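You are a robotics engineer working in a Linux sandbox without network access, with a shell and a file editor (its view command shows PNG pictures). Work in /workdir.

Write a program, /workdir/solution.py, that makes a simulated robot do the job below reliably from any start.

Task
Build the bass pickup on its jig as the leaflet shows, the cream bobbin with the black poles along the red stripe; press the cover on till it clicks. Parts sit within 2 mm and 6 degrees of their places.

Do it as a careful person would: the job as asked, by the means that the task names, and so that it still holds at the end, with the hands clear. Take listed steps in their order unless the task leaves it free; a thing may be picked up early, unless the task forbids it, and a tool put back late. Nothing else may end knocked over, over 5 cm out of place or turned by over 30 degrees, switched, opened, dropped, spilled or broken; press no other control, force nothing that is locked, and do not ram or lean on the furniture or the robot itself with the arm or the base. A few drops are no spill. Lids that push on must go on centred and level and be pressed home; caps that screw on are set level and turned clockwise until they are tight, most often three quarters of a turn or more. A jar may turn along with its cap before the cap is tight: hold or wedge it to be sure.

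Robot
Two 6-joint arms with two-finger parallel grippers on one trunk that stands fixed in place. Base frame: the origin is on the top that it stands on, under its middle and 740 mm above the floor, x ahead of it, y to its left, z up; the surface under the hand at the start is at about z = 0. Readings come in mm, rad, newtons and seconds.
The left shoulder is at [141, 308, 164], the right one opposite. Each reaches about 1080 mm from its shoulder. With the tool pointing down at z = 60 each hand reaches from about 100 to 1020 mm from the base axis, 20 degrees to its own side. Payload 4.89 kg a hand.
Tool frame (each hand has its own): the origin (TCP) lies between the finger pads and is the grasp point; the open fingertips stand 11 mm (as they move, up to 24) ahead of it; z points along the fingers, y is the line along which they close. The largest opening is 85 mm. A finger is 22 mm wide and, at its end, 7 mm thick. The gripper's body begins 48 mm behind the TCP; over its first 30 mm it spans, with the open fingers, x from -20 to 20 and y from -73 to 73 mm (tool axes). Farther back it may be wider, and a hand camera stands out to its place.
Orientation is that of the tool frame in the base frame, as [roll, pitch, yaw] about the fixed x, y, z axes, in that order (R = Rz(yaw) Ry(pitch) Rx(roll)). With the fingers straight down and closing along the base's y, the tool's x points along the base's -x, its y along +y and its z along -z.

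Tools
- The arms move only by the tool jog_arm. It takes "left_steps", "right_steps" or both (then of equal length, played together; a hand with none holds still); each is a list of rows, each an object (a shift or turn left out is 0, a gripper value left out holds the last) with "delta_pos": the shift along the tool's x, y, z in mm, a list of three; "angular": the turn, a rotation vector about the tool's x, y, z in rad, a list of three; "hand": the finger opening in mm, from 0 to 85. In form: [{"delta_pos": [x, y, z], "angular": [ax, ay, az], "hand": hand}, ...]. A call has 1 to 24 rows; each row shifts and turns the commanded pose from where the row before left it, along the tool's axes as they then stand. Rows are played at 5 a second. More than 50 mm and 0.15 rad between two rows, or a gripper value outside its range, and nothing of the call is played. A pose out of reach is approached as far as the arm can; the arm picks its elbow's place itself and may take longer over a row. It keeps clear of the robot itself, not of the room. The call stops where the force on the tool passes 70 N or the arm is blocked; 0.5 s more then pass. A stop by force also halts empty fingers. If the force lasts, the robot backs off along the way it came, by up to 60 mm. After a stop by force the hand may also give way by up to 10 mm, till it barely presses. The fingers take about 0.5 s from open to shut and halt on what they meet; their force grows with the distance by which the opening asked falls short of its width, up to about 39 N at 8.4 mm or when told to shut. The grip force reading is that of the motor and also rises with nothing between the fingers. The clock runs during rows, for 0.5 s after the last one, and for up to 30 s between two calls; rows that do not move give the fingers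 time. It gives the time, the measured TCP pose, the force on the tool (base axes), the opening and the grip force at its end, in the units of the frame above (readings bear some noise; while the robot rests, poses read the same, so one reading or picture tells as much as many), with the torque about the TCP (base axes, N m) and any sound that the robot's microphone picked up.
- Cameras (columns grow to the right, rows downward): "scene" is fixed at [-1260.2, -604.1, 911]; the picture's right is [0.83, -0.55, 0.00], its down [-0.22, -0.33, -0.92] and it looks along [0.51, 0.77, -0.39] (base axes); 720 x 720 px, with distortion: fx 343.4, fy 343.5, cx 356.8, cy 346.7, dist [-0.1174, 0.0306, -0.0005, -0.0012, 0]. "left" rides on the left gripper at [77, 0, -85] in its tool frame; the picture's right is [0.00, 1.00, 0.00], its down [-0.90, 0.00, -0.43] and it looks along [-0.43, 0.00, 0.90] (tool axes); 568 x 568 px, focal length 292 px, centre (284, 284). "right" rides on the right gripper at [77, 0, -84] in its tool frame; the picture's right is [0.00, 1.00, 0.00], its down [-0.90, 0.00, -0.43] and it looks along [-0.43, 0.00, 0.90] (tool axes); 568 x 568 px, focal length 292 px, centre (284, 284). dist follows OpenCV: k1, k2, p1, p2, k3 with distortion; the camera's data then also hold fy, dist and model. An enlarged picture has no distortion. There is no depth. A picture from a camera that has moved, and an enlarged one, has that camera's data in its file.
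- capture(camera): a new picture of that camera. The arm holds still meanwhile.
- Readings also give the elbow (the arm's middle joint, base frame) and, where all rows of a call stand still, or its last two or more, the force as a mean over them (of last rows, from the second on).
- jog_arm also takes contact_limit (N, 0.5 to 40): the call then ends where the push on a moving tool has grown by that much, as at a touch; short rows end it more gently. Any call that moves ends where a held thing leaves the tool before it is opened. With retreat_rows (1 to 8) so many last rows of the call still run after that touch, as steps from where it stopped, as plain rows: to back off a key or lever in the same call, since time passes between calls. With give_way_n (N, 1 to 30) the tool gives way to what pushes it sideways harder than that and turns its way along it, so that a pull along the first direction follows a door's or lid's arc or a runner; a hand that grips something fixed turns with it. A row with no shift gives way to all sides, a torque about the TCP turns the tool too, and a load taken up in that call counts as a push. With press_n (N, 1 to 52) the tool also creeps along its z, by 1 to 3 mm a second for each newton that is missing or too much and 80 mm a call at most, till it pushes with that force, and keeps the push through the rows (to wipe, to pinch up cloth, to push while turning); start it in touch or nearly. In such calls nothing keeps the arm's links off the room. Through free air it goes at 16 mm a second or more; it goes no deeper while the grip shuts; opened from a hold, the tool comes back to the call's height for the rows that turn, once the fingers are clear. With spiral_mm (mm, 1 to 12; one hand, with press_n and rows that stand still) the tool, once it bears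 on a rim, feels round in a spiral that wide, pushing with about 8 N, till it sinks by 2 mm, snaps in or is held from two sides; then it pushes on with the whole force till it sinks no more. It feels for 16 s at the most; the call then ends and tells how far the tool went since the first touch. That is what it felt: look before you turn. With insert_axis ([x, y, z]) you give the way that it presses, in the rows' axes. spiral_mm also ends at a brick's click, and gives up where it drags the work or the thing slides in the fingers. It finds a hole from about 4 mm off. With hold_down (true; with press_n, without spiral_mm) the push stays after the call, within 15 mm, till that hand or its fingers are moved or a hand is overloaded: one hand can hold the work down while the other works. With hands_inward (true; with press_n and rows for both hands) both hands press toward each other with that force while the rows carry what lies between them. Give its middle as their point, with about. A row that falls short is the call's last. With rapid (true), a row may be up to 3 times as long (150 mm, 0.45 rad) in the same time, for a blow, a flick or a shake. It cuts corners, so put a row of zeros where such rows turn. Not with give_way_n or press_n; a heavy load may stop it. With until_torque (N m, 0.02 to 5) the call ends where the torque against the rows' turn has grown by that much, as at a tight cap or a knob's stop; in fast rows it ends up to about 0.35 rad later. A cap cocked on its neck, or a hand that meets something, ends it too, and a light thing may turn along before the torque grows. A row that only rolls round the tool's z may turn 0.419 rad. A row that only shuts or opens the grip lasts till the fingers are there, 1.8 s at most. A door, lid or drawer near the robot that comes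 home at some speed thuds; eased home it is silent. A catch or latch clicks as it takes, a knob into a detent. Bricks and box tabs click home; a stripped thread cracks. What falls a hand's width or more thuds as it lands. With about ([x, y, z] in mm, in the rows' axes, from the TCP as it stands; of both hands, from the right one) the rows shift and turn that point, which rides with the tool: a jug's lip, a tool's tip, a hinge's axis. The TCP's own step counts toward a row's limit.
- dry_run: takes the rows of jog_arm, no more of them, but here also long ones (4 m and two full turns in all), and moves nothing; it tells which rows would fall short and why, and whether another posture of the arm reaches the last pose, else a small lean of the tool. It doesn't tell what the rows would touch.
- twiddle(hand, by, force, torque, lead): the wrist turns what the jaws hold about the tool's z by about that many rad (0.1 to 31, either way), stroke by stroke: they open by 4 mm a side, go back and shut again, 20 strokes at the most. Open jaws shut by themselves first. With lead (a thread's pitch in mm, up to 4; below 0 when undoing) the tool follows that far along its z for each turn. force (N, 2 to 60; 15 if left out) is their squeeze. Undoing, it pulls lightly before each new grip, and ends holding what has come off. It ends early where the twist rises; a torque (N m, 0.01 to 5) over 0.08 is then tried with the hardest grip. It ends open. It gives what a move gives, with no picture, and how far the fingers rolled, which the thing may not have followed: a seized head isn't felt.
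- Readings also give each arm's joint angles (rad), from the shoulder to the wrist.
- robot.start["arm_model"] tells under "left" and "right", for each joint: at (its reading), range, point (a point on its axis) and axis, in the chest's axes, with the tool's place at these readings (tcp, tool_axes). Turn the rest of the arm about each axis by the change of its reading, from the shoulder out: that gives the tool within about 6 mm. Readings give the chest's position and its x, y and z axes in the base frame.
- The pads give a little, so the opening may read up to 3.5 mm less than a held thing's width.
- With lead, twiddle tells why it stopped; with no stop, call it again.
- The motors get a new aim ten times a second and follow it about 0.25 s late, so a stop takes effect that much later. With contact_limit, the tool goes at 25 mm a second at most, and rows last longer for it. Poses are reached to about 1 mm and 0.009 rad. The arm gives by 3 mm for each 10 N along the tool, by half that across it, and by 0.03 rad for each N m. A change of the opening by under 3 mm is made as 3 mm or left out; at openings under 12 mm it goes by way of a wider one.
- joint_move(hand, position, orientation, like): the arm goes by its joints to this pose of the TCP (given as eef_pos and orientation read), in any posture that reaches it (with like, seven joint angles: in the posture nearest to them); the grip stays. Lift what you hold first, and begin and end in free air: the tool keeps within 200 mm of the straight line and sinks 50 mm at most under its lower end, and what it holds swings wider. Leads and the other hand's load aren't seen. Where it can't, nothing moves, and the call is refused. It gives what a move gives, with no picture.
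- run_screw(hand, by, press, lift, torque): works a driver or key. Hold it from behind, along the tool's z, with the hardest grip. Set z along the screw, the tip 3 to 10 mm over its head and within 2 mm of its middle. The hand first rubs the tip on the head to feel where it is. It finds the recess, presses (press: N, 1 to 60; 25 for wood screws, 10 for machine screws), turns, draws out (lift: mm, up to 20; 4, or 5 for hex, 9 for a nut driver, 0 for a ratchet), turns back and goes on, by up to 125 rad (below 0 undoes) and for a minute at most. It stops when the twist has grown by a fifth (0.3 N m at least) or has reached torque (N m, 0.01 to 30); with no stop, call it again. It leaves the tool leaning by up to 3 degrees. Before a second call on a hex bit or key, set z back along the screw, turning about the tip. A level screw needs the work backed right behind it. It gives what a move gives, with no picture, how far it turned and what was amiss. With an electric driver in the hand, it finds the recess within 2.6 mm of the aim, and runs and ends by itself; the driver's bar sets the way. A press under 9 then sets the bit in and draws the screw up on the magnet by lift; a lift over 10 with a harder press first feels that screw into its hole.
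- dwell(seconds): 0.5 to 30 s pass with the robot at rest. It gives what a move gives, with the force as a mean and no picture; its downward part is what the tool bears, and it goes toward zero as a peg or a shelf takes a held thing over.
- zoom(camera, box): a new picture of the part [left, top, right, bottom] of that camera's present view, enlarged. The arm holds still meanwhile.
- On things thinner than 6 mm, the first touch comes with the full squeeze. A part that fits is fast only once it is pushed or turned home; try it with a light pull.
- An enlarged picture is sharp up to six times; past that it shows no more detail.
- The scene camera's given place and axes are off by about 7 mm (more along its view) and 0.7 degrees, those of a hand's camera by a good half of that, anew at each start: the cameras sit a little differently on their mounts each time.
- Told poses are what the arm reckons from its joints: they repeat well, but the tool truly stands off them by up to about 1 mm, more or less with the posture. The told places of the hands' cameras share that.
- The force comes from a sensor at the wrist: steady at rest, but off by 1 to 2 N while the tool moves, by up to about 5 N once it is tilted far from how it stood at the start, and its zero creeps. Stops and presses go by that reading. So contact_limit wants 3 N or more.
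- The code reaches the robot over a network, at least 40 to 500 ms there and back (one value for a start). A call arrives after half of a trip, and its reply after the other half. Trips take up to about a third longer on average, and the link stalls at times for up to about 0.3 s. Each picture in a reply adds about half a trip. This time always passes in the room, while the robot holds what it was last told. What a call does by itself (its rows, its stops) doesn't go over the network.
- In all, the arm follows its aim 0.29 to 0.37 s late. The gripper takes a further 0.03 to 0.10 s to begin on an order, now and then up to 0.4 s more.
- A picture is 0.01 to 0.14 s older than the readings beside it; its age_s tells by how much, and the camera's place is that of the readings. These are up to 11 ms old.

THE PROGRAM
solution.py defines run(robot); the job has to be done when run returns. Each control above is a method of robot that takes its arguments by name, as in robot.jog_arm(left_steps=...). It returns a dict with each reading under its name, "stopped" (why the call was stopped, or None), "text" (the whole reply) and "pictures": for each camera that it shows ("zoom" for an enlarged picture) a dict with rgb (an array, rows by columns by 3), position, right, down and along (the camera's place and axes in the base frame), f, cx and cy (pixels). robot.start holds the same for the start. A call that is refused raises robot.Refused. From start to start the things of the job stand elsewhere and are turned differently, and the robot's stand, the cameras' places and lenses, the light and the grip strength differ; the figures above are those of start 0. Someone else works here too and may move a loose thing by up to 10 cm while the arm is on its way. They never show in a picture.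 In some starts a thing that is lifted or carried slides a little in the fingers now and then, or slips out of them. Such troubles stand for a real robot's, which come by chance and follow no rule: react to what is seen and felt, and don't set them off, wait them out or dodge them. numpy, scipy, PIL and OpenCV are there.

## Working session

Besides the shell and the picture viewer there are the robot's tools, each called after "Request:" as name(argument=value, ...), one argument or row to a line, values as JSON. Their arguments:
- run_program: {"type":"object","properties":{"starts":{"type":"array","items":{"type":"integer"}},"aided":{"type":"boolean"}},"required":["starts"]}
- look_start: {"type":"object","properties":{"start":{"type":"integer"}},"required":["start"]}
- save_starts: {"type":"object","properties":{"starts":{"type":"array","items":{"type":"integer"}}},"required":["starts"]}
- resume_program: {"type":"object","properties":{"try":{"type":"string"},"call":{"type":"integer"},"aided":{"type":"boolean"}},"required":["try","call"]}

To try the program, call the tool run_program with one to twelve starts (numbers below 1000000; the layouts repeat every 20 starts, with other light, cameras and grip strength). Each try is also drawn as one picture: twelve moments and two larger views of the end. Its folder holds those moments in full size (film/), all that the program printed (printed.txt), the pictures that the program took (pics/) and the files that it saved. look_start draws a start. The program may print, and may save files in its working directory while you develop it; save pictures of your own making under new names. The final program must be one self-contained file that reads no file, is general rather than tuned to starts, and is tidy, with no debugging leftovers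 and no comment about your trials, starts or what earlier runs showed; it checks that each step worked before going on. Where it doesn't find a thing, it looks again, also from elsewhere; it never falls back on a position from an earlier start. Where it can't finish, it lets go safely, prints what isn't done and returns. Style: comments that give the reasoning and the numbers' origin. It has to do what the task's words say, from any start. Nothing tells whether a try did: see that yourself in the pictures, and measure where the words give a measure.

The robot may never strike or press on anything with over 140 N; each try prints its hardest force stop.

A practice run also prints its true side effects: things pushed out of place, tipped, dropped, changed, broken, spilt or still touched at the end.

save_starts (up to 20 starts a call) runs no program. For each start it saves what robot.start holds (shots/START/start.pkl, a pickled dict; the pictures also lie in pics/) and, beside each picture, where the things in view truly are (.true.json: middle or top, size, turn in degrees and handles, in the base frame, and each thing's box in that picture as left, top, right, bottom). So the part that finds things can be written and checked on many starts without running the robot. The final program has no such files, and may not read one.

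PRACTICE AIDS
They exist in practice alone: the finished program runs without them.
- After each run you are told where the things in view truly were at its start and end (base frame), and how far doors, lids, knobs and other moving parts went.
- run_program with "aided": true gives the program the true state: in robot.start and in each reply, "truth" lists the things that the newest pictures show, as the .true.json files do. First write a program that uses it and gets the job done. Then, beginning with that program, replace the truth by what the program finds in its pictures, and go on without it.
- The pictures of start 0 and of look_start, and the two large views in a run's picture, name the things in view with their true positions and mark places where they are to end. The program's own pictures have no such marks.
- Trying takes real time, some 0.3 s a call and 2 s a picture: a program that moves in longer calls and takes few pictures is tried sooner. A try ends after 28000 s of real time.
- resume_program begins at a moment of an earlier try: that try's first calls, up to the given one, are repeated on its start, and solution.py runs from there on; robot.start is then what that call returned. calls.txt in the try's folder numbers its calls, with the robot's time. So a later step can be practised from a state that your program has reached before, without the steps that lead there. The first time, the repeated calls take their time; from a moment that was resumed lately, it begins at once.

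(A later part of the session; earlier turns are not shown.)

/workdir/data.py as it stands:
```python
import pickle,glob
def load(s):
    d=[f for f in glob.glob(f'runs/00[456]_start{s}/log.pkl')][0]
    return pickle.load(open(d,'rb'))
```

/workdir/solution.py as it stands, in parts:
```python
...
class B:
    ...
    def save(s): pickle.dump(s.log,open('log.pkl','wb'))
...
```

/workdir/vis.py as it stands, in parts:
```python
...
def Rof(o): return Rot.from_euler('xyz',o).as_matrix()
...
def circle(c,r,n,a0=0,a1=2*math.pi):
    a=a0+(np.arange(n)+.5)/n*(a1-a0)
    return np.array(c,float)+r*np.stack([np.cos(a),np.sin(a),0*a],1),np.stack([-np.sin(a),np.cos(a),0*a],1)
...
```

```bash
cd /workdir && cat > t12.py <<'E'
from data import *
from vis import *
np.set_printoptions(precision=1,suppress=True,linewidth=170)
for s,h in((11,'left'),(13,'right')):
  for p in load(s):
    if 'rgb' in p and p['hand']==h:
      print(s,p['tag'],p['eef'],p['ori'],np.array(p['position'])-p['eef']-Rof(p['ori'])@[76.8,0,-85])
E
python3 t12.py; sed -n 1,45p runs/007_start14/printed.txt | cut -c1-200
```

```text
11 surv [204.3, 150.7, 259.7] [3.14, 0.002, 3.142] [-1.3 -1.2 -0.5]
11 surv [204.3, 150.7, 259.7] [3.14, 0.002, 3.142] [-1.3 -1.2 -0.5]
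11 cal [199.9, 20.0, 170.0] [3.142, 0.002, 3.142] [-1.3 -1.  -0.5]
11 cal [184.9, 34.7, 100.6] [-3.142, 0.004, -1.569] [ 0.  -2.6 -1. ]
11 cal [200.5, 20.2, 79.6] [3.141, -0.004, 3.14] [-1.5 -1.1 -0.6]
11 cal [185.0, 5.1, 100.0] [3.141, 0.002, 1.573] [ 0.5  0.4 -0.2]
11 brass baseplate [329.6, 175.4, 90.4] [3.141, -0.001, -3.138] [-1.2 -1.3 -0.5]
11 cream wound bobbin [360.9, 126.3, 90.8] [3.142, -0.002, -3.138] [-1.6 -1.4 -0.7]
11 black pole piece [338.7, 293.9, 90.5] [3.14, -0.002, -3.138] [-1.3 -0.7 -0.6]
11 black pole piece [240.7, 156.2, 90.5] [3.142, -0.002, -3.14] [-1.6 -1.2 -0.9]
11 black pole piece [139.3, 202.9, 90.4] [-3.142, 0.0, -3.138] [-1.3 -1.1 -0.8]
13 over [299.7, -0.2, 370.0] [3.141, 0.0, 3.141] [ 2.4 -0.9 -3.3]
13 surv [205.1, -159.8, 259.9] [3.141, 0.0, 3.141] [ 2.2 -0.9 -3.1]
13 surv [205.1, -159.8, 259.9] [3.141, 0.0, 3.141] [ 2.2 -0.9 -3.1]
13 cal [200.1, -30.4, 169.9] [3.141, 0.0, 3.141] [ 2.2 -0.9 -3.2]
13 cal [184.7, -15.2, 100.7] [3.142, -0.005, -1.572] [ 0.5  0.6 -3.3]
13 cal [200.2, -30.4, 80.8] [3.14, 0.0, -3.142] [ 2.3 -0.9 -3.5]
13 cal [185.1, -45.4, 100.5] [-3.141, 0.002, 1.569] [ 0.7 -2.2 -3.5]
13 cream wound bobbin [336.9, -85.4, 90.9] [3.14, 0.0, 3.138] [ 2.4 -0.7 -3.3]
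13 black wound bobbin [362.6, -246.1, 90.6] [3.14, 0.0, 3.138] [ 2.1 -0.4 -3.2]
13 silver pole piece [301.7, -288.1, 90.7] [3.14, 0.0, 3.138] [ 2.3 -0.7 -3.1]
13 silver pole piece [281.6, -130.0, 90.3] [3.14, 0.0, 3.138] [ 2.3 -0.7 -3.3]
13 pickup cover [329.6, -185.1, 90.6] [3.14, 0.0, 3.138] [ 2.3 -0.8 -3.1]
STOP stopped in row 9 (right hand): the force on the tool changed by as much as was asked; the commanded pose now lies on the row's line, as far along as the tool got
0 stop z 53.2 [-0.2, 0.1, 1.5] rest [304.5, -30.5, 53.2] [-0.1, 0.2, 0.8] [-3.14, 0.0, -1.566] 16.0
  err (array([0.6, 0.4, 0.1]), array([-0. , -1.6, -4.4]))
STOP stopped in row 9 (right hand): the force on the tool changed by as much as was asked; the commanded pose now lies on the row's line, as far along as the tool got
10 stop z 53.7 [0.1, 0.4, 1.3] rest [305.4, -29.6, 53.7] [0.2, 0.4, 0.8] [-3.14, 0.0, -1.576] 22.1
  err (array([-0.5, -0.1, -0.2]), array([-0. , -3.6, -4.4]))
STOP stopped in row 8 (right hand): the force on the tool changed by as much as was asked; the commanded pose now lies on the row's line, as far along as the tool got
21 stop z 53.6 [0.2, 0.0, 1.0] rest [304.5, -30.2, 53.6] [0.1, 0.3, 0.8] [3.135, 0.0, -1.576] 28.0
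  err (array([0.9, 0. , 0.6]), array([ 1. , -3.6,  4.6]))
STOP stopped in row 10 (right hand): the force on the tool changed by as much as was asked; the commanded pose now lies on the row's line, as far along as the tool got
50 stop z 50.3 [0.1, 0.3, 1.2] rest [305.9, -30.1, 50.3] [-0.1, 0.5, 0.9] [-3.14, 0.0, -1.567] 34.3
  err (array([-0.1, -0.3,  0.3]), array([ 1. , -3.6,  5.6]))
clock: 33.1
left_eef_pos: [430.7, 399.3, 369.6]
left_orientation: [3.141, 0.002, 3.142]
left_force: [0.0, -0.2, 0.0]
left_moment: [0.03, -0.01, 0.0]
left_opening: 85.2
left_finger_force: 0.1
left_joint angles: [-0.314, -0.346, 0.0, 1.794, 1.45, 1.571, -0.314]
left_elbow: [-73.9, 368.9, 563.9]
right_eef_pos: [306.0, -30.1, 50.3]
right_orientation: [-3.14, 0.0, -1.567]
right_force: [0.1, 0.3, 1.2]
right_moment: [-0.01, -0.02, 0.0]
right_opening: 50.0
right_finger_force: 0.1
right_joint angles: [0.714, 0.182, 0.0, 2.222, 2.405, 1.571, -0.862]
right_elbow: [113.0, -364.0, 582.0]
right joints allow a turn about the tool's z of: [3.84, -2.094]
chest position: [0.0, -0.1, 163.9]
chest axes: [[1.0, 0.0, 0.0], [0.0, 1.0, 0.0], [0.0, 0.0, 1.0]]
head pan, tilt: [-0.054, 1.117]
stopped in row 10 (right hand): the force on the tool changed by as much as was asked; the commanded pose now lies on the row's line, as far along as the tool got
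STOP stopped in row 8 (right hand): the force on the tool changed by as much as was asked; the commanded pose now lies on the row's line, as far along as the tool got
10 stop z 53.5 [-0.4, 0.4, 0.8] rest [304.6, -30.4, 53.5] [-0.5, 0.4, 0.7] [-3.138, 0.0, -1.576] 40.3
push [304.7, -30.4, 53.4] [-0.9, -0.1, 3.3]
push [304.7, -30.4, 53.4] [-1.2, -0.5, 5.8]
push [304.7, -30.4, 53.4] [-1.7, -1.2, 8.6]
push [304.8, -30.4, 53.4] [-2.4, -1.6, 11.6]
tilt 0.436 expected 55.85346804014275
(array([ 0.1 ,  0.7 , -0.05]), array([ 3. , -1.4,  3.3])) [0.864, 0.309, 0.0, 1.923, 1.895, 1.85, -0.663]
STOP stopped in row 8 (right hand): the force on the tool changed by as much as was asked; the commanded pose now lies on the row's line, as far along as the tool got
10 stop z 56.0 [1.2, 0.4, 1.0] rest [305.1, -29.6, 56.0] [1.2, 0.2, 0.8] [-3.141, -0.435, -1.567] 53.4
tilt 0.785 expected 54.10608958675542
```

```bash
mkdir -p /workdir/src && cd /workdir && cat > src/a_head.py <<'E'
"""Build a bass pickup on its jig, in the leaflet's order.

    1. baseplate onto the jig's two pins
    2. both bobbins into its pockets, the cream one along the red stripe
    3. silver poles into the black bobbin, then black poles into the cream one
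    4. cover on top, pressed till it clicks

Things are found by matching the edges of their known shapes in the pictures of
the hand cameras, which are first calibrated on the jig. Each part is looked at
again just before it is gripped, once more in the fingers, and when it is in
place; whatever is not where it should be is searched for anew.

Lengths are in mm, angles in rad, forces in N. Every frame, the hand's too, is
upright when its angles are zero: x ahead, y to the left, z up.
"""
import math

import cv2
import numpy as np
from scipy.optimize import least_squares
from scipy.spatial.transform import Rotation

# The workpieces, as measured in enlarged pictures. A part's frame lies in the
# middle of its underside, with x along its length.
TRAY = (89.5, 49.3, 9.0)        # baseplate without its ears
WALL = 2.0                      # its walls and its floor
EAR_SPAN, EAR_WIDTH, EAR_TOP = 120.0, 16.0, 2.0
EAR_HOLE = 4.8
BOBBIN = (85.0, 21.0, 13.0)
BOBBIN_HOLE = 9.7
COVER = (90.2, 49.8, 9.0)
COVER_HOLE = 10.6
POLE_RADIUS, POLE_LENGTH, POLE_CHAMFER = 4.75, 17.0, 0.7
HOLES = (-28.5, -9.5, 9.5, 28.5)    # along a bobbin
ROW = 11.8                      # a bobbin's distance from the pickup's middle

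# The fixture. The jig's frame lies in the middle of its top, with x along the
# line of the pins and y away from the red stripe.
JIG = (140.0, 80.0)
JIG_TOP = 29.0                  # above the table
PIN_X, PIN_RADIUS, PIN_HEIGHT = 52.5, 2.0, 8.0
STRIPE = (120.0, 7.0)
STRIPE_Y, STRIPE_Z = -34.0, 0.4
BOARD_TOP = 9.0
E
cat > src/b_geometry.py <<'E'


# ---------------------------------------------------------------- geometry

def wrap(angle, period=2 * math.pi):
    """The equal angle that lies nearest to zero."""
    return (angle + period / 2) % period - period / 2


def unit(vectors):
    return vectors / np.linalg.norm(vectors, axis=-1, keepdims=True)


class Pose:
    """A frame: its origin p and its axes, the columns of R."""

    def __init__(self, p, R):
        self.p, self.R = np.array(p, float), R

    @classmethod
    def of(cls, x=0.0, y=0.0, z=0.0, yaw=0.0, pitch=0.0, roll=0.0):
        return cls([x, y, z], Rotation.from_euler('ZYX', [yaw, pitch, roll]).as_matrix())

    def __matmul__(self, other):
        """Another frame, or points, given in this frame's axes."""
        if isinstance(other, Pose):
            return Pose(self.p + self.R @ other.p, self.R @ other.R)
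        return self.p + np.asarray(other, float) @ self.R.T

    def inverse(self):
        return Pose(-self.p @ self.R, self.R.T)

    def shifted(self, offset):
        """Shifted along the base's axes."""
        return Pose(self.p + offset, self.R)

    def nudged(self, six):
        """Shifted along and turned about its own axes."""
        return self @ Pose(six[:3], Rotation.from_rotvec(six[3:6]).as_matrix())

    @property
    def yaw(self):
        return math.atan2(self.R[1, 0], self.R[0, 0])

    @property
    def tilt(self):
        return math.acos(min(1.0, self.R[2, 2]))


# An edge is an array of rows [point, tangent]. Outlines run anticlockwise and
# holes clockwise, so the material always lies to the left of the tangent.

def segment(a, b, spacing=2.0):
    a, b = np.array(a, float), np.array(b, float)
    count = max(2, int(np.linalg.norm(b - a) / spacing))
    along = (np.arange(count)[:, None] + 1) / (count + 1)
    return np.hstack([a + (b - a) * along, np.tile(unit(b - a), (count, 1))])


def arc(x, y, z, radius, count, start=0.0, sweep=2 * math.pi):
    angle = start + sweep * (np.arange(count) + 0.5) / count
    cos, sin, way = np.cos(angle), np.sin(angle), np.sign(sweep)
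    return np.stack([x + radius * cos, y + radius * sin, np.full(count, z),
                     -way * sin, way * cos, np.zeros(count)], axis=1)


def hole(x, y, z, diameter, count=16):
    return arc(x, y, z, diameter / 2, count, sweep=-2 * math.pi)


def rectangle(x, y, z, length, width, spacing=2.0):
    """A negative width makes it run clockwise."""
    corners = [(x + i * length / 2, y + j * width / 2, z)
               for i, j in ((-1, -1), (1, -1), (1, 1), (-1, 1))]
    return np.vstack([segment(corners[i - 1], corners[i], spacing) for i in range(4)])


def bobbin_edges():
    length, width, top = BOBBIN
    x, r = (length - width) / 2, width / 2
    return np.vstack([segment((-x, -r, top), (x, -r, top), 3), segment((x, r, top), (-x, r, top), 3),
                      arc(x, 0, top, r, 12, -math.pi / 2, math.pi),
                      arc(-x, 0, top, r, 12, math.pi / 2, math.pi)]
                     + [hole(at, 0, top, BOBBIN_HOLE) for at in HOLES])


def cover_edges():
    length, width, top = COVER
    return np.vstack([rectangle(0, 0, top, length, width, 3)]
                     + [hole(x, y, top, COVER_HOLE, 12) for x in HOLES for y in (-ROW, ROW)])


def baseplate_edges():
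    length, width, top = TRAY
    edges = [rectangle(0, 0, top, length, width, 3)]
    for side in (-1, 1):
        edges.append(rectangle(0, side * ROW, top, length - 2 * WALL, 1.5 * WALL - width / 2, 4))
        root, end, y = side * (length / 2 + 4), side * EAR_SPAN / 2, side * EAR_WIDTH / 2
        corners = [(root, -y, EAR_TOP), (end, -y, EAR_TOP), (end, y, EAR_TOP), (root, y, EAR_TOP)]
        edges += [segment(a, b, 1.5) for a, b in zip(corners, corners[1:])]
        edges.append(hole(side * PIN_X, 0, EAR_TOP, EAR_HOLE))
    return np.vstack(edges)


def pole_edges(eye):
    """What an eye at this place in the pole's frame sees of it. The frame lies
    in the pole's middle, with z along its axis."""
    up = math.copysign(1, eye[2])
    face, rim = up * POLE_LENGTH / 2, up * (POLE_LENGTH / 2 - POLE_CHAMFER)
    bearing, aside = math.atan2(eye[1], eye[0]), math.hypot(eye[0], eye[1])
    slant = math.atan2(aside, abs(eye[2] - face))
    edges = [arc(0, 0, rim, POLE_RADIUS, 12, bearing - math.pi / 2, math.pi)]
    if slant < 0.8:     # the far half of a 45 degree chamfer is still in sight
        edges.append(arc(0, 0, rim, POLE_RADIUS, 12, bearing + math.pi / 2, math.pi))
    if slant < 1.45:
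        edges.append(arc(0, 0, face, POLE_RADIUS - POLE_CHAMFER, 20))
    if slant > 0.15:    # the side shows
        half = math.acos(POLE_RADIUS / aside)
        for way in (-1, 1):
            x, y = (POLE_RADIUS * f(bearing + way * half) for f in (math.cos, math.sin))
            edges.append(segment((x, y, way * -rim), (x, y, way * rim), 1 / math.sin(slant)))
        edges.append(arc(0, 0, -rim, POLE_RADIUS, 12, bearing - half, 2 * half))
    return np.vstack(edges)


def seen_from(shape, pose, eye):
    """Points and tangents, in the base frame, of a shape: its edges, or a
    function that gives them for the place of the eye."""
    edges = shape(pose.inverse() @ eye) if callable(shape) else shape
    return pose @ edges[:, :3], edges[:, 3:] @ pose.R.T


def pierces(eye, points, low, high):
    """Which of the lines of sight from the eye to the points meet a box."""
    span = points - eye
    span = np.where(np.abs(span) < 1e-9, 1e-9, span)
    a, b = (np.array(low) - eye) / span, (np.array(high) - eye) / span
    enter, leave = np.minimum(a, b).max(axis=-1), np.maximum(a, b).min(axis=-1)
    return (enter < leave) & (enter < 1) & (leave > 0)


STRIPE_EDGES = rectangle(0, STRIPE_Y, STRIPE_Z, *STRIPE)
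BASEPLATE_EDGES, BOBBIN_EDGES, COVER_EDGES = baseplate_edges(), bobbin_edges(), cover_edges()
E
cat > src/c_vision.py <<'E'


# ------------------------------------------------------------------ vision

def fingertip(opening):
    """How far the fingertips stand ahead of the TCP. They swing on 57 mm links:
    11 mm ahead when open, as the data sheet says, and 24.6 by touch when nearly shut."""
    return 11.0 + 57.15 * (math.sqrt(1 - (opening / 114.3 - 0.094) ** 2) - 0.759)


def sample(image, pixels):
    pixels = pixels.astype(np.float32)
    return cv2.remap(image, pixels[..., 0], pixels[..., 1], cv2.INTER_LINEAR,
                     borderMode=cv2.BORDER_REPLICATE)


class View:
    """A hand camera's picture, with where the camera and the hand were."""

    def __init__(self, picture, hand, opening, correction):
        self.rgb = np.asarray(picture['rgb'], np.float32)
        # On a log scale an edge is as strong in a shadow as in the light; the
        # 30 keeps the grain of black things from being blown up.
        self.tone = np.log(cv2.GaussianBlur(self.rgb, (0, 0), 1.0) + 30)
        self.f = picture['f']
        self.centre = np.array([picture['cx'], picture['cy']]) - 0.5
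        axes = np.array([picture['right'], picture['down'], picture['along']]).T
        self.told = Pose(picture['position'], Rotation.from_matrix(axes).as_matrix())
        self.camera = self.told.nudged(correction)
        self.hand, self.opening = hand, opening
        self.screens = []       # further boxes (pose, low, high) that block the sight

    def project(self, points):
        local = (points - self.camera.p) @ self.camera.R
        return self.centre + self.f * local[..., :2] / np.maximum(local[..., 2:], 1e-6)

    def on_plane(self, pixels, z):
        """The points at height z that these pixels show."""
        flat = (np.asarray(pixels, float) - self.centre) / self.f
        rays = np.concatenate([flat, np.ones_like(flat[..., :1])], axis=-1) @ self.camera.R.T
        return self.camera.p + rays * (z - self.camera.p[2]) / rays[..., 2:]

    def pixel_size(self, point):
        return float(np.linalg.norm(point - self.camera.p)) / self.f

    def shows(self, points):
        """Which points lie in the picture, with no part of the gripper before them."""
        pixels = self.project(points)
        seen = ((pixels > 3) & (pixels < self.rgb.shape[0] - 4)).all(axis=-1)
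        inner, tip = self.opening / 2 - 0.5, fingertip(self.opening) + 1
        boxes = [(self.hand, (-12, inner, -tip), (12, inner + 16, 20)),
                 (self.hand, (-12, -inner - 16, -tip), (12, -inner, 20)),
                 (self.hand, (-21, -75, 38 - tip), (21, 75, 80))]
        for pose, low, high in boxes + self.screens:
            into = pose.inverse()
            seen &= ~pierces(into @ self.camera.p, into @ points, low, high)
        return seen

    def from_above(self, centre, half, cell):
        """The level square around a point, redrawn in cells as seen from straight
        above. Gives the tones and the cells' places; rows follow x, columns y."""
        steps = np.arange(-half, half + 1) * cell
        grid = centre + np.stack(np.meshgrid(steps, steps, [0.0], indexing='ij'), axis=-1)[:, :, 0]
        blur = 0.5 * cell / self.pixel_size(centre)
        tone = cv2.GaussianBlur(self.tone, (0, 0), blur) if blur > 0.7 else self.tone
        return sample(tone, self.project(grid)), grid


def edge_directions(tone):
    """The direction of the colour edge at each cell, as the cosine and sine of
    twice its angle, so that dark on light equals light on dark. The length
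    runs from 0 on plain ground to 1 at any clear edge, however strong."""
    tone = cv2.GaussianBlur(tone, (0, 0), 0.7)
    along_x, along_y = np.gradient(tone, axis=(0, 1))
    xx, yy, xy = ((a * b).sum(axis=-1) for a, b in
                  ((along_x, along_x), (along_y, along_y), (along_x, along_y)))
    faint = 0.05    # a step in tone per cell that is just clear of grain and wood figure
    return np.dstack([yy - xx, -2 * xy]) / (xx + yy + faint ** 2)[..., None]


def match(view, shape, pose, radius, turns=(0.0,), cell=1.0, allowed=None):
    """Slide a shape over its level within a radius, turned by each of the turns.
    Gives the best (score, pose); the score is 1 if all edges show as they should.
    allowed tells for an array of places whether the shape may lie there."""
    eye = view.camera.p
    stencils = []
    level = np.median(seen_from(shape, pose, eye)[0][:, 2])
    anchor = view.on_plane(view.project(pose.p), level) if callable(shape) else [*pose.p[:2], level]
    for turn in turns:
        turned = Pose(pose.p, Pose.of(yaw=turn).R @ pose.R)
        points, tangents = seen_from(shape, turned, eye)
        flat = view.on_plane(view.project(points), level)
        ahead = view.on_plane(view.project(points + 0.1 * tangents), level) - flat
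        stencils.append((turned, (flat - anchor)[:, :2] / cell, 2 * np.arctan2(ahead[:, 1], ahead[:, 0])))
    size = int(max(np.abs(offsets).max() for _, offsets, _ in stencils)) + 2
    span = int(radius / cell)
    tone, grid = view.from_above(np.array(anchor), span + size, cell)
    field = (edge_directions(tone) * view.shows(grid)[..., None]).astype(np.float32)
    places = grid[size:-size, size:-size] - anchor + pose.p
    barred = np.linalg.norm(places - pose.p, axis=-1) > radius
    if allowed is not None:
        barred |= ~allowed(places)
    best = (-1.0, pose)
    for turned, offsets, angles in stencils:
        stencil = np.zeros((2 * size + 1, 2 * size + 1, 2), np.float32)
        rows, columns = np.rint(offsets + size).astype(int).T
        np.add.at(stencil, (rows, columns), np.stack([np.cos(angles), np.sin(angles)], axis=1))
        scores = cv2.matchTemplate(field, stencil, cv2.TM_CCORR) / len(angles)
        scores[barred] = -1
        at = np.unravel_index(scores.argmax(), scores.shape)
        if scores[at] > best[0]:
            best = (float(scores[at]), Pose(places[at], turned.R))
    return best


def trace(view, points, tangents, reach, image=None):
    """Search across each expected edge point, so many pixels either way, for the
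    real edge. Gives where it is, its normal, and whether there is a clear one."""
    pixels = view.project(points)
    along = unit(view.project(points + 0.1 * tangents) - pixels)
    across = along[:, ::-1] * [-1, 1]
    steps = np.arange(-reach - 1, reach + 1.01, 0.5)
    lines = pixels[:, None] + steps[:, None] * across[:, None]
    image = view.tone if image is None else image
    profile = sum(sample(image, lines + side * along[:, None]) for side in (-1.5, 0, 1.5)) / 3
    change = (profile[:, 2:] - profile[:, :-2]).reshape(len(points), len(steps) - 2, -1)
    slope, steps = np.linalg.norm(change, axis=-1), steps[1:-1]
    before, here, after = slope[:, :-2], slope[:, 1:-1], slope[:, 2:]
    # Of several edges, a near one is preferred to a somewhat stronger far one.
    merit = here * ((here >= before) & (here >= after)) / (1 + 2 * (steps[1:-1] / reach) ** 2)
    at = np.arange(len(points)), merit.argmax(axis=1)
    curve = np.minimum(before[at] - 2 * here[at] + after[at], -1e-9)
    offset = steps[1:-1][at[1]] + 0.25 * np.clip((before[at] - after[at]) / curve, -1, 1)
    return pixels + across * offset[:, None], across, merit[at] > 0.012


def refine(views, shape, guess, spread, reach=2.0):
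    """The pose at which a shape's edges best lie on those in the views. spread
    is how far the guess may be off, along and about its own axes; reach, in mm,
    is how far the first search for the edges goes."""
    state = np.zeros(7)
    # Blur makes bright things look larger; the seventh unknown is that growth, in pixels.
    spread = np.append(spread, 0.5)
    for narrowing in (1.0, 0.6, 0.35, 0.2):
        pose, traced = guess.nudged(state * spread), []
        for view in views:
            points, tangents = seen_from(shape, pose, view.camera.p)
            pixels = max(2.0, narrowing * reach / view.pixel_size(pose.p))
            found, across, clear = trace(view, points, tangents, pixels)
            clear &= view.shows(points)
            traced.append((view, pose.inverse() @ points[clear], found[clear], across[clear],
                           max(0.5, pixels / 4)))

        def misfit(trial):
            moved = guess.nudged(trial * spread)
            errors = [(((view.project(moved @ points) - found) * across).sum(axis=1)
                       + trial[6] * spread[6]) / scale for view, points, found, across, scale in traced]
            # Cauchy's loss, for the edges alone: a wrong edge soon stops pulling.
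            errors = np.concatenate(errors)
            return np.concatenate([np.sign(errors) * np.sqrt(np.log1p(errors ** 2)), trial])

        state = least_squares(misfit, state, method='lm', max_nfev=80).x
    return guess.nudged(state * spread)


def support(view, shape, pose, slack=0.35):
    """The share of a shape's visible edge that has a picture's edge within slack mm."""
    points, tangents = seen_from(shape, pose, view.camera.p)
    seen = view.shows(points)
    if seen.mean() < 0.3:
        return 0.0
    pixels = max(1.0, slack / view.pixel_size(pose.p))
    found, _, clear = trace(view, points[seen], tangents[seen], 2 * pixels)
    return float((clear & (np.linalg.norm(found - view.project(points[seen]), axis=1) < pixels)).mean())
E
cat > build.sh <<'E'
#!/bin/bash
# usage: build.sh [experiment file]
cd /workdir; cat src/[a-w]_*.py > lib.py; if [ -n "$1" ]; then cat lib.py "$@" > solution.py; else cp lib.py solution.py; fi; python3 -m py_compile solution.py
E
chmod +x build.sh; cat src/[a-w]_*.py > lib.py
cat > dev.py <<'E'
from lib import *
import pickle,glob,time
from PIL import Image
from data import load
np.set_printoptions(precision=2,suppress=True,linewidth=170)
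D=np.diag([-1.,1,-1])
def mkview(p,cal=np.zeros(6)):
    v=View(p,Pose(p['eef'],Rotation.from_euler('xyz',p['ori']).as_matrix()@D),p['opening'],cal); v.meta=p; return v
def draw(v,shape,pose,im=None,col=(0,255,0),k=1):
    if im is None: im=cv2.resize(v.rgb,None,fx=k,fy=k,interpolation=cv2.INTER_CUBIC).clip(0,255).astype(np.uint8)
    P,_=seen_from(shape,pose,v.camera.p)
    for u,s in zip((v.project(P)+.5)*k-.5,v.shows(P)):
        if abs(u).max()<5000: cv2.circle(im,(int(u[0]*16),int(u[1]*16)),12,col if s else (255,0,255),-1,cv2.LINE_AA,4)
    return im
def grid(ims,cols,out='m1.png',size=None):
    if size: ims=[cv2.resize(i,(size,size),interpolation=cv2.INTER_AREA) for i in ims]
    ims=list(ims)+[np.zeros_like(ims[0])]*(-len(ims)%cols)
    Image.fromarray(np.vstack([np.hstack(ims[i:i+cols]) for i in range(0,len(ims),cols)]).astype(np.uint8)).save(out)
def six(p):
    a=Rotation.from_matrix(p.R).as_euler('ZYX'); return np.r_[p.p,np.degrees(a)]
E
cat > t13.py <<'E'
from dev import *
ims=[]
for s in (11,18,8,19):
  L=load(s)
  for h in('right','left'):
    for p in L:
      if p['tag']=='cal' and p['hand']==h: ims.append(p['rgb'])
grid(ims,8,size=220)
E
python3 t13.py
```

```text
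(no output)
```

View /workdir/m1.png

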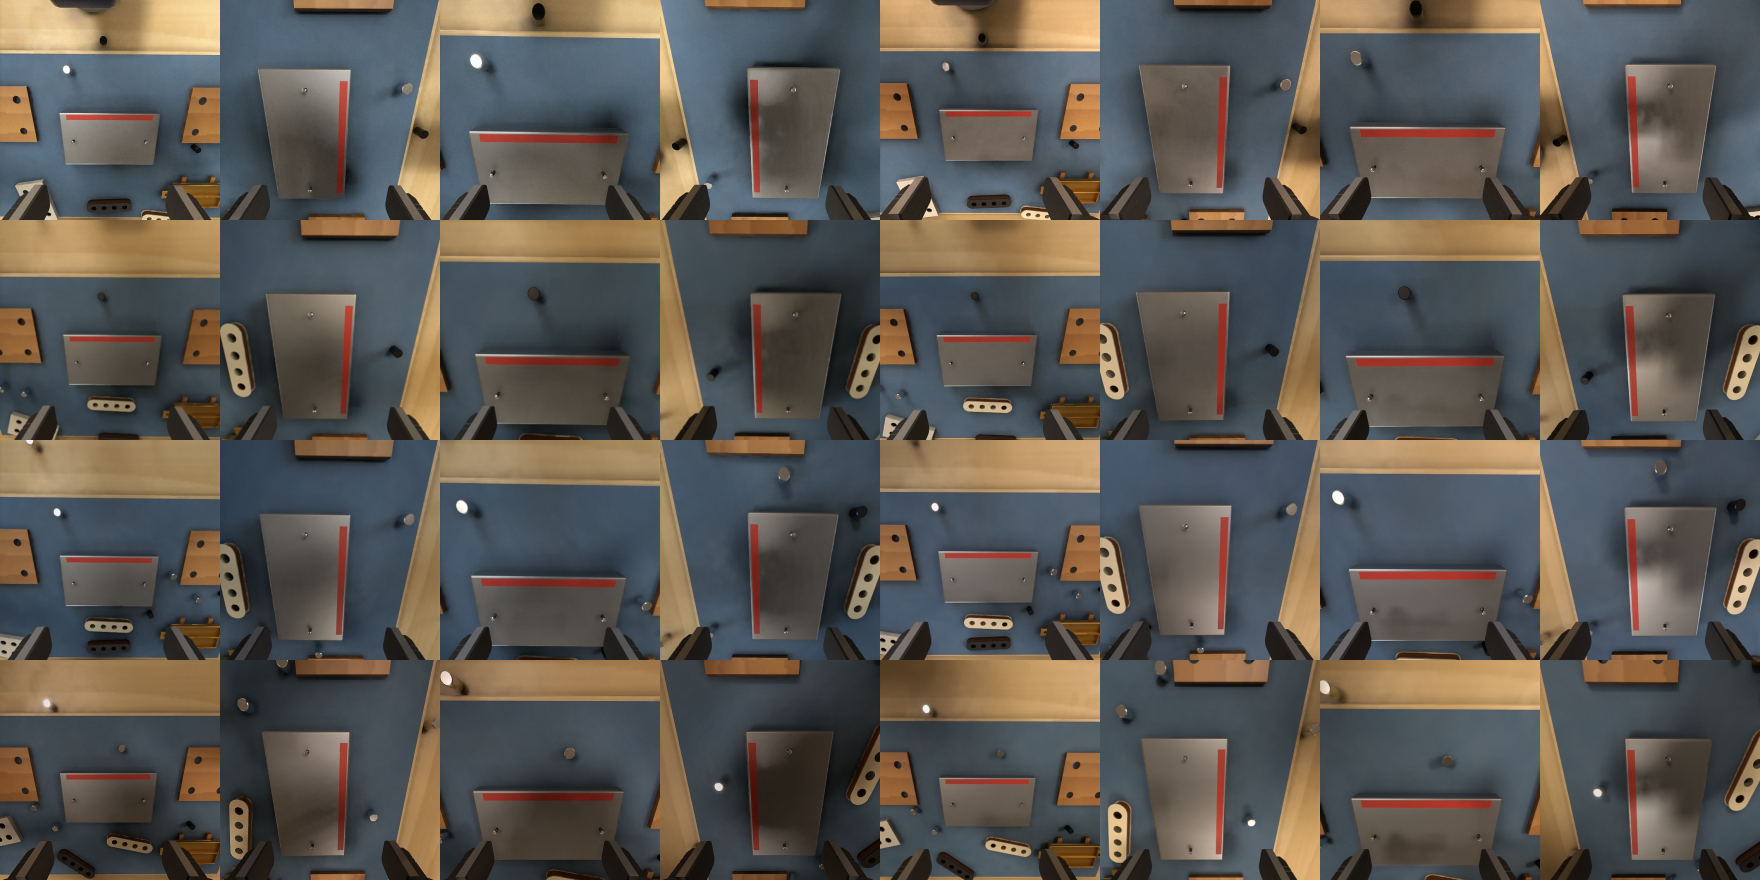

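```bash
cd /workdir && cat > src/d_finding.py <<'E'


# ---------------------------------------------------------- finding things

def redness(view):
    """About 0.9 on the stripe, and 0.2 or less on wood, brass, copper and steel."""
    red, green, blue = np.moveaxis(view.tone, -1, 0)
    return red - green - np.maximum(green - blue, 0)


def find_jig(view):
    """The jig's pose from its stripe, or None."""
    red = redness(view)
    level = JIG_TOP + STRIPE_Z
    count, labels = cv2.connectedComponents((red > max(0.25, 0.5 * np.percentile(red, 99.9))).astype(np.uint8))
    for label in np.argsort(-np.bincount(labels.ravel(), minlength=count))[1:6]:
        patch = view.on_plane(np.argwhere(labels == label)[:, ::-1], level)[:, :2]
        corners = cv2.boxPoints(cv2.minAreaRect(patch.astype(np.float32)))
        short, long = sorted(np.diff(corners[:3], axis=0), key=np.linalg.norm)
        if abs(np.linalg.norm(long) / STRIPE[0] - 1) > 0.15 or not 3 < np.linalg.norm(short) < 12:
            continue
        # The stripe looks the same both ways round; the jig's outline tells which is right.
        outline = rectangle(0, 0, 0, *JIG)
        ways = [Pose.of(*corners.mean(axis=0), JIG_TOP, math.atan2(long[1], long[0]) + turn)
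                @ Pose.of(y=-STRIPE_Y) for turn in (0, math.pi)]
        return max(ways, key=lambda way: match(view, outline, way, 4, cell=2.0)[0])
    return None


def calibrate(views):
    """The correction to the camera's told pose (in its own axes) with which all
    views agree on the stripe, and the jig's pose. None if they do not agree."""
    traced, jig = [], None
    for view in views:
        rough = find_jig(view)
        if rough is None:
            continue
        red, jig = redness(view), jig or rough
        rough = rough if rough.R[0] @ jig.R[0] > 0 else rough @ Pose.of(y=2 * STRIPE_Y, yaw=math.pi)
        # Each view is traced by itself first, as they still differ by up to 15 mm.
        alone = View.__new__(View)
        alone.__dict__.update(view.__dict__, tone=red[..., None].repeat(3, axis=-1))
        rough = refine([alone], STRIPE_EDGES, rough, [5, 5, 10, 0.01, 0.03, 0.05], reach=3.0)
        points, tangents = seen_from(STRIPE_EDGES, rough, None)
        found, across, clear = trace(alone, points, tangents, 3.0)
        clear &= view.shows(points)
        traced.append((view, STRIPE_EDGES[clear, :3], found[clear], across[clear]))
    if len(traced) < len(views) - 1:
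        return None

    def misfit(trial):
        moved = jig.nudged([trial[6], trial[7], 0, 0, 0, trial[8]])
        errors = []
        for view, points, found, across in traced:
            view.camera = view.told.nudged(trial)
            errors.append(((view.project(moved @ points) - found) * across).sum(axis=1) + trial[9])
        return np.concatenate(errors)

    best = least_squares(misfit, np.zeros(10), loss='soft_l1', f_scale=0.3, x_scale='jac')
    calibrate.debug = best
    if np.median(np.abs(best.fun)) > 0.6:
        return None
    return best.x[:6], jig.nudged([best.x[6], best.x[7], 0, 0, 0, best.x[8]])
E
cat src/[a-w]_*.py > lib.py
cat > t13.py <<'E'
from dev import *
CAL={}
for s in range(20):
  L=load(s)
  J=np.array([t for t in L[-1]['things'] if t['name']=='pickup jig'][0]['centre'])
  o=find_jig(mkview(L[0])); print(s,'over',six(o)[[0,1,3]]-[J[0],J[1],-90] if o else None)
  for h in('right','left'):
    V=[mkview(p) for p in L if p['tag']=='cal' and p['hand']==h]
    V+=[v for v in (mkview(p) for p in L if p['tag']=='surv' and p['hand']==h) if find_jig(v)]
    t=time.time(); r=calibrate(V); b=calibrate.debug
    if r is None: print('  FAIL',h,len(V),np.median(abs(b.fun))); continue
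    CAL[s,h]=r
    cov=np.sqrt(np.diag(np.linalg.inv(b.jac.T@b.jac)))*.3
    print('  ',h[0],len(V),six(r[1])[[0,1,3]]-[J[0],J[1],-90],r[0][:3],r[0][3:]*1e3,'grow %.2f med %.2f t %.1f'%(b.x[9],np.median(abs(b.fun)),time.time()-t))
pickle.dump({k:v[0] for k,v in CAL.items()},open('cal.pkl','wb'))
pickle.dump({k:(v[1].p,v[1].R) for k,v in CAL.items()},open('jig.pkl','wb'))
E
python3 t13.py
```

```text
0 over [ 0.87  4.35 -0.08]
   r 5 [-0.11 -0.29 -0.16] [-2.23  0.46 -6.49] [-0.56 -7.72  0.85] grow -0.15 med 0.25 t 0.3
   l 5 [-0.59 -0.39  0.04] [-0.93  4.22  2.6 ] [-2.06 -0.94  5.62] grow -0.14 med 0.17 t 0.3
1 over [-2.15 -0.11 -0.02]
   r 5 [-0.7  -0.5  -0.18] [-1.61  0.   -2.25] [-4.19  4.12  2.75] grow -0.22 med 0.18 t 0.2
   l 5 [-1.47 -0.28 -0.12] [-3.44 -0.61 -6.71] [5.34 4.04 5.56] grow -0.26 med 0.22 t 0.3
2 over [-3.24 -3.54 -0.  ]
   r 5 [ 0.16 -0.24 -0.17] [-0.77  4.15 -0.82] [ 1.63  3.81 15.08] grow -0.11 med 0.14 t 0.3
   l 5 [ 0.42  1.3  -0.02] [-1.09 -5.02 -4.13] [-3.75  6.4   3.43] grow -0.36 med 0.19 t 0.3
3 over [-0.72 -0.02  0.13]
   r 5 [-0.7   0.19  0.32] [-0.37 -0.01 -5.  ] [-5.52 -1.52  2.67] grow -0.02 med 0.23 t 0.2
   l 5 [-0.32 -1.28 -0.1 ] [-3.63 -2.61  0.56] [5.63 2.61 2.47] grow -0.14 med 0.22 t 0.2
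4 over [2.22 1.38 0.08]
   r 5 [ 0.83  0.67 -0.12] [ 0.08  2.48 -1.63] [ 5.88  1.21 -1.72] grow -0.21 med 0.22 t 0.2
   l 5 [ 1.36  0.03 -0.02] [ 0.53  2.78 -1.49] [ 1.46 -7.57 -5.82] grow -0.10 med 0.13 t 0.2
5 over [ 3.53 -0.24 -0.33]
   r 5 [ 0.62 -0.93 -0.16] [ 0.77 -2.02 -1.06] [ 1.68 -3.24 -4.09] grow -0.01 med 0.10 t 0.2
   l 5 [ 0.1  -1.04  0.13] [-5.04  2.29 -2.93] [-1.63  1.52 -4.89] grow -0.23 med 0.24 t 0.2
6 over [2.05 0.65 0.21]
   r 5 [-1.33 -0.52 -0.13] [-0.44 -3.69 -0.01] [ 0.15 -4.47  4.86] grow -0.10 med 0.10 t 0.2
   l 5 [-0.82  0.35  0.08] [4.64 0.25 6.7 ] [1.47 2.61 5.7 ] grow -0.17 med 0.17 t 0.2
7 over [-2.72  3.63  0.03]
   r 5 [ 0.47  0.83 -0.01] [-2.97 -0.56  1.26] [-6.29  0.83 -2.91] grow -0.11 med 0.14 t 0.2
   l 5 [ 0.78  0.53 -0.  ] [-0.59 -2.21  1.39] [4.58 3.09 2.37] grow -0.27 med 0.19 t 0.2
8 over [ 4.63 -1.4  -0.17]
   r 5 [0.1  0.72 0.12] [ 0.49 -1.69 -0.01] [  4.51   7.69 -10.57] grow -0.12 med 0.17 t 0.2
   l 5 [-1.18  0.62  0.02] [0.55 2.42 2.21] [ 0.62  6.32 -1.8 ] grow -0.21 med 0.17 t 0.3
9 over [-0.84 -1.7  -0.1 ]
   r 5 [-1.23  0.12  0.16] [-1.12  2.09 -0.69] [4.4  4.78 1.9 ] grow -0.06 med 0.19 t 0.2
   l 5 [-1.27 -0.21 -0.02] [-8.77  1.08  4.45] [ 0.28 11.81 -1.17] grow -0.16 med 0.18 t 0.2
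10 over [ 5.98  6.   -0.01]
   r 5 [-0.78  0.59 -0.1 ] [-1.97 -1.23 -6.98] [ 6.26 -8.57 -2.25] grow -0.07 med 0.12 t 0.3
   l 5 [-0.87  0.96 -0.18] [-0.17 -0.39  0.2 ] [-4.85 -7.14 -0.25] grow -0.16 med 0.21 t 0.2
11 over [-0.67 -1.07 -0.64]
   r 5 [-0.11 -0.92  0.04] [1.67 1.16 3.49] [ 6.32 -0.24 -6.4 ] grow -0.02 med 0.15 t 0.2
   l 5 [ 0.1  -0.98 -0.09] [ 2.57  6.78 -0.2 ] [ 0.54 -2.32 -0.79] grow -0.14 med 0.16 t 0.3
12 over [-0.43  1.89 -0.09]
   r 5 [-0.42  0.42  0.26] [-0.72  0.37 -2.21] [-1.91 -1.51 -2.49] grow 0.08 med 0.19 t 0.2
   l 5 [-0.36  0.74 -0.08] [1.01 0.6  1.85] [-4.44 -5.25  5.09] grow 0.09 med 0.24 t 0.2
13 over [ 8.25 -1.02 -0.06]
   r 5 [ 0.61 -0.9  -0.04] [  0.72  -2.24 -12.76] [-1.99 -1.06  4.  ] grow 0.00 med 0.22 t 0.3
   l 5 [ 0.5  -0.95  0.03] [ 0.07  1.01 -6.04] [-4.99 -3.09  4.24] grow 0.08 med 0.18 t 0.2
14 over [-3.2  -3.83 -0.  ]
   r 5 [ 0.16 -1.2  -0.01] [ 1.95 -1.41  6.53] [-6.65 -1.04  1.47] grow 0.01 med 0.14 t 0.2
   l 5 [-0.   -1.52  0.03] [4.11 1.   0.45] [-4.28  1.2  -6.56] grow -0.28 med 0.22 t 0.2
15 over [ 0.34  0.98 -0.08]
   r 5 [ 0.97 -0.24  0.02] [-0.42  0.46 -1.38] [-1.02 -2.05  0.76] grow -0.22 med 0.20 t 0.2
   l 5 [ 0.63 -0.43 -0.18] [-2.27  0.93 -4.73] [ 0.49 -2.71 -2.57] grow -0.30 med 0.19 t 0.2
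16 over [-2.64  5.23  0.  ]
   r 5 [ 0.36  0.77 -0.15] [-2.03  3.32  0.11] [ 2.01 -6.38 -0.76] grow -0.10 med 0.11 t 0.3
   l 5 [0.33 2.11 0.03] [-1.38  2.6  14.09] [-2.09 -0.1   3.13] grow -0.14 med 0.25 t 0.3
17 over [ 2.19 -0.22 -0.04]
   r 5 [ 0.94 -0.87 -0.03] [-1.64 -2.39  6.98] [6.92 0.01 4.19] grow -0.02 med 0.15 t 0.3
   l 5 [ 1.19 -0.49 -0.04] [-1.09 -1.84  2.21] [-6.03 -0.75 -4.08] grow -0.15 med 0.19 t 0.2
18 over [ 1.65  5.19 -0.11]
   r 5 [-0.33  0.44 -0.03] [-1.49 -2.04 -2.23] [-2.25 -4.18 -9.4 ] grow -0.03 med 0.20 t 0.2
   l 5 [-0.37  1.   -0.  ] [ 3.21 -3.16  2.82] [ 2.9  -0.8   1.88] grow -0.08 med 0.19 t 0.3
19 over [ 2.64 -3.03 -0.08]
   r 5 [1.01 0.25 0.14] [ 0.93  2.14 -5.02] [ 3.36  5.41 -0.38] grow -0.08 med 0.14 t 0.2
   l 5 [ 0.9  -0.59  0.08] [ 2.68 -3.72 -5.51] [ 3.98  5.51 -3.91] grow -0.29 med 0.23 t 0.2
```

```bash
cd /workdir && cat >> dev.py <<'E'
CAL=pickle.load(open('cal.pkl','rb')); JIGS={k:Pose(*v) for k,v in pickle.load(open('jig.pkl','rb')).items()}
def views(s,tags):
    return [mkview(p,CAL[s,p['hand']]) for p in load(s) if p['tag'] in tags and 'rgb' in p]
def truth(s): return load(s)[-1]['things']
E
cat > t14.py <<'E'
from dev import *
import sys
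for s in range(int(sys.argv[1]),int(sys.argv[2])):
  T={t['name']:t for t in truth(s)}; jig=JIGS[s,'right']; V=views(s,('over','surv'))
  def allowed(P):
    q=jig.inverse()@P; return q[...,1]<190
  t0=time.time()
  for name,shape,z in(('brass baseplate',BASEPLATE_EDGES,13),('pickup cover',COVER_EDGES,7),('cream wound bobbin',BOBBIN_EDGES,7),('black wound bobbin',BOBBIN_EDGES,7)):
    out=[]
    tp=np.array(T[name]['centre'][:2])
    for v in V:
      c=v.on_plane([284,284 if v.meta['tag']=='surv' else 170],z)
      near=lambda P:np.linalg.norm(P[...,:2]-tp,axis=-1)<15
      others=[np.array(T[n]['centre'][:2]) for n in T if 'bobbin' in n or n=='pickup cover'] if 'bobbin' in name else [tp]
      far=lambda P:allowed(P)&np.all([np.linalg.norm(P[...,:2]-o,axis=-1)>45 for o in others],axis=0)
      a=match(v,shape,Pose.of(*tp,z),15,np.arange(36)*math.pi/36,2.0)
      b=match(v,shape,Pose.of(*c),300,np.arange(36)*math.pi/36,2.0,far)
      out.append('%.2f/%.2f'%(a[0],b[0]))
    print(s,name[:9],*out)
  print('t %.1f'%(time.time()-t0))
E
python3 t14.py 0 4
```

```text
0 brass bas 0.56/0.50 0.00/0.52 0.67/0.45 0.56/0.46 0.74/0.32
0 pickup co 0.93/0.54 0.93/0.26 0.51/0.52 0.91/0.51 0.00/0.44
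0 cream wou 0.91/0.43 0.00/0.31 0.93/0.41 0.93/0.39 0.00/0.39
0 black wou 0.72/0.43 0.00/0.31 0.76/0.41 0.60/0.39 0.00/0.39
t 14.4
1 brass bas 0.56/0.50 0.00/0.49 0.67/0.49 0.61/0.47 0.76/0.32
1 pickup co 0.93/0.47 0.95/0.26 0.94/0.44 0.95/0.47 0.00/0.44
1 cream wou 0.92/0.31 0.00/0.32 0.95/0.37 0.94/0.39 0.00/0.38
1 black wou 0.77/0.31 0.19/0.32 0.39/0.37 0.21/0.39 0.00/0.38
t 13.6
2 brass bas 0.58/0.49 0.00/0.50 0.66/0.46 0.61/0.49 0.71/0.32
2 pickup co 0.91/0.52 0.91/0.26 0.51/0.54 0.90/0.52 0.00/0.43
2 cream wou 0.94/0.35 0.00/0.31 0.93/0.38 0.94/0.38 0.00/0.37
2 black wou 0.72/0.35 0.00/0.31 0.57/0.38 0.85/0.38 0.00/0.37
t 12.8
3 brass bas 0.54/0.52 0.00/0.52 0.64/0.31 0.51/0.34 0.63/0.33
3 pickup co 0.94/0.41 0.95/0.31 0.36/0.45 0.61/0.38 0.00/0.41
3 cream wou 0.93/0.34 0.70/0.32 0.69/0.40 0.59/0.43 0.00/0.42
3 black wou 0.69/0.34 0.00/0.32 0.16/0.40 0.20/0.43 0.03/0.42
t 13.7
```

```bash
cd /workdir && cat > t14.py <<'E'
from dev import *
for s in range(20):
  T={t['name']:t for t in truth(s)}; jig=JIGS[s,'right']; V=views(s,('over','surv'))
  out=[]
  for v in (V[0],V[4]):
    c=np.array(T['brass baseplate']['centre'])
    t,g=v.from_above(c,45,1.); m=(abs(g[...,0]-c[0])<24)&(abs(g[...,1]-c[1])<44)&v.shows(g)
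    y=t[...,1]-t[...,2]
    t2,g2=v.from_above(jig.p*[1,1,0],100,4.); m2=v.shows(g2)&(np.linalg.norm(g2-c,axis=-1)>70)&(g2[...,0]<jig.p[0]+185); y2=(t2[...,1]-t2[...,2])[m2]
    out+=[np.percentile(y[m],[10,50,90]),np.percentile(y2,[50,90,99.5])]
  print(s,*out)
E
python3 t14.py
```

```text
0 [0.56 0.62 0.64] [0.22 0.36 0.46] [0.62 0.64 0.76] [0.32 0.38 0.45]
1 [0.57 0.63 0.65] [0.3  0.36 0.45] [0.6  0.62 0.72] [0.32 0.37 0.44]
2 [0.52 0.59 0.61] [0.27 0.35 0.41] [0.61 0.66 0.75] [0.39 0.44 0.5 ]
3 [0.54 0.58 0.6 ] [0.17 0.35 0.43] [0.52 0.6  0.64] [0.31 0.38 0.44]
4 [0.54 0.61 0.62] [0.28 0.38 0.44] [0.56 0.62 0.68] [0.34 0.38 0.43]
5 [0.52 0.61 0.65] [0.27 0.34 0.38] [0.57 0.6  0.68] [0.3  0.35 0.43]
6 [0.57 0.66 0.72] [0.3  0.35 0.42] [0.57 0.6  0.71] [0.28 0.35 0.42]
7 [0.56 0.65 0.7 ] [0.32 0.37 0.44] [0.6  0.64 0.7 ] [0.34 0.4  0.46]
8 [0.51 0.56 0.59] [0.26 0.32 0.37] [0.54 0.57 0.63] [0.3  0.34 0.4 ]
9 [0.54 0.6  0.64] [0.27 0.33 0.37] [0.57 0.59 0.69] [0.28 0.34 0.41]
10 [0.48 0.53 0.56] [0.26 0.31 0.39] [0.56 0.61 0.68] [0.3  0.34 0.41]
11 [0.53 0.57 0.59] [0.24 0.33 0.41] [0.6  0.64 0.71] [0.33 0.38 0.45]
12 [0.48 0.55 0.57] [0.24 0.31 0.37] [0.56 0.6  0.67] [0.29 0.33 0.41]
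13 [0.49 0.55 0.56] [0.25 0.33 0.39] [0.56 0.59 0.66] [0.32 0.35 0.4 ]
14 [0.51 0.61 0.67] [0.28 0.33 0.38] [0.58 0.62 0.69] [0.33 0.38 0.44]
15 [0.51 0.6  0.64] [0.29 0.34 0.39] [0.55 0.61 0.66] [0.31 0.35 0.42]
16 [0.54 0.59 0.61] [0.29 0.34 0.44] [0.54 0.59 0.63] [0.32 0.36 0.42]
17 [0.51 0.59 0.62] [0.29 0.35 0.42] [0.55 0.6  0.66] [0.3  0.35 0.42]
18 [0.53 0.6  0.62] [0.32 0.39 0.46] [0.57 0.62 0.69] [0.34 0.38 0.44]
19 [0.49 0.62 0.67] [0.31 0.36 0.4 ] [0.6  0.64 0.69] [0.35 0.4  0.46]
```

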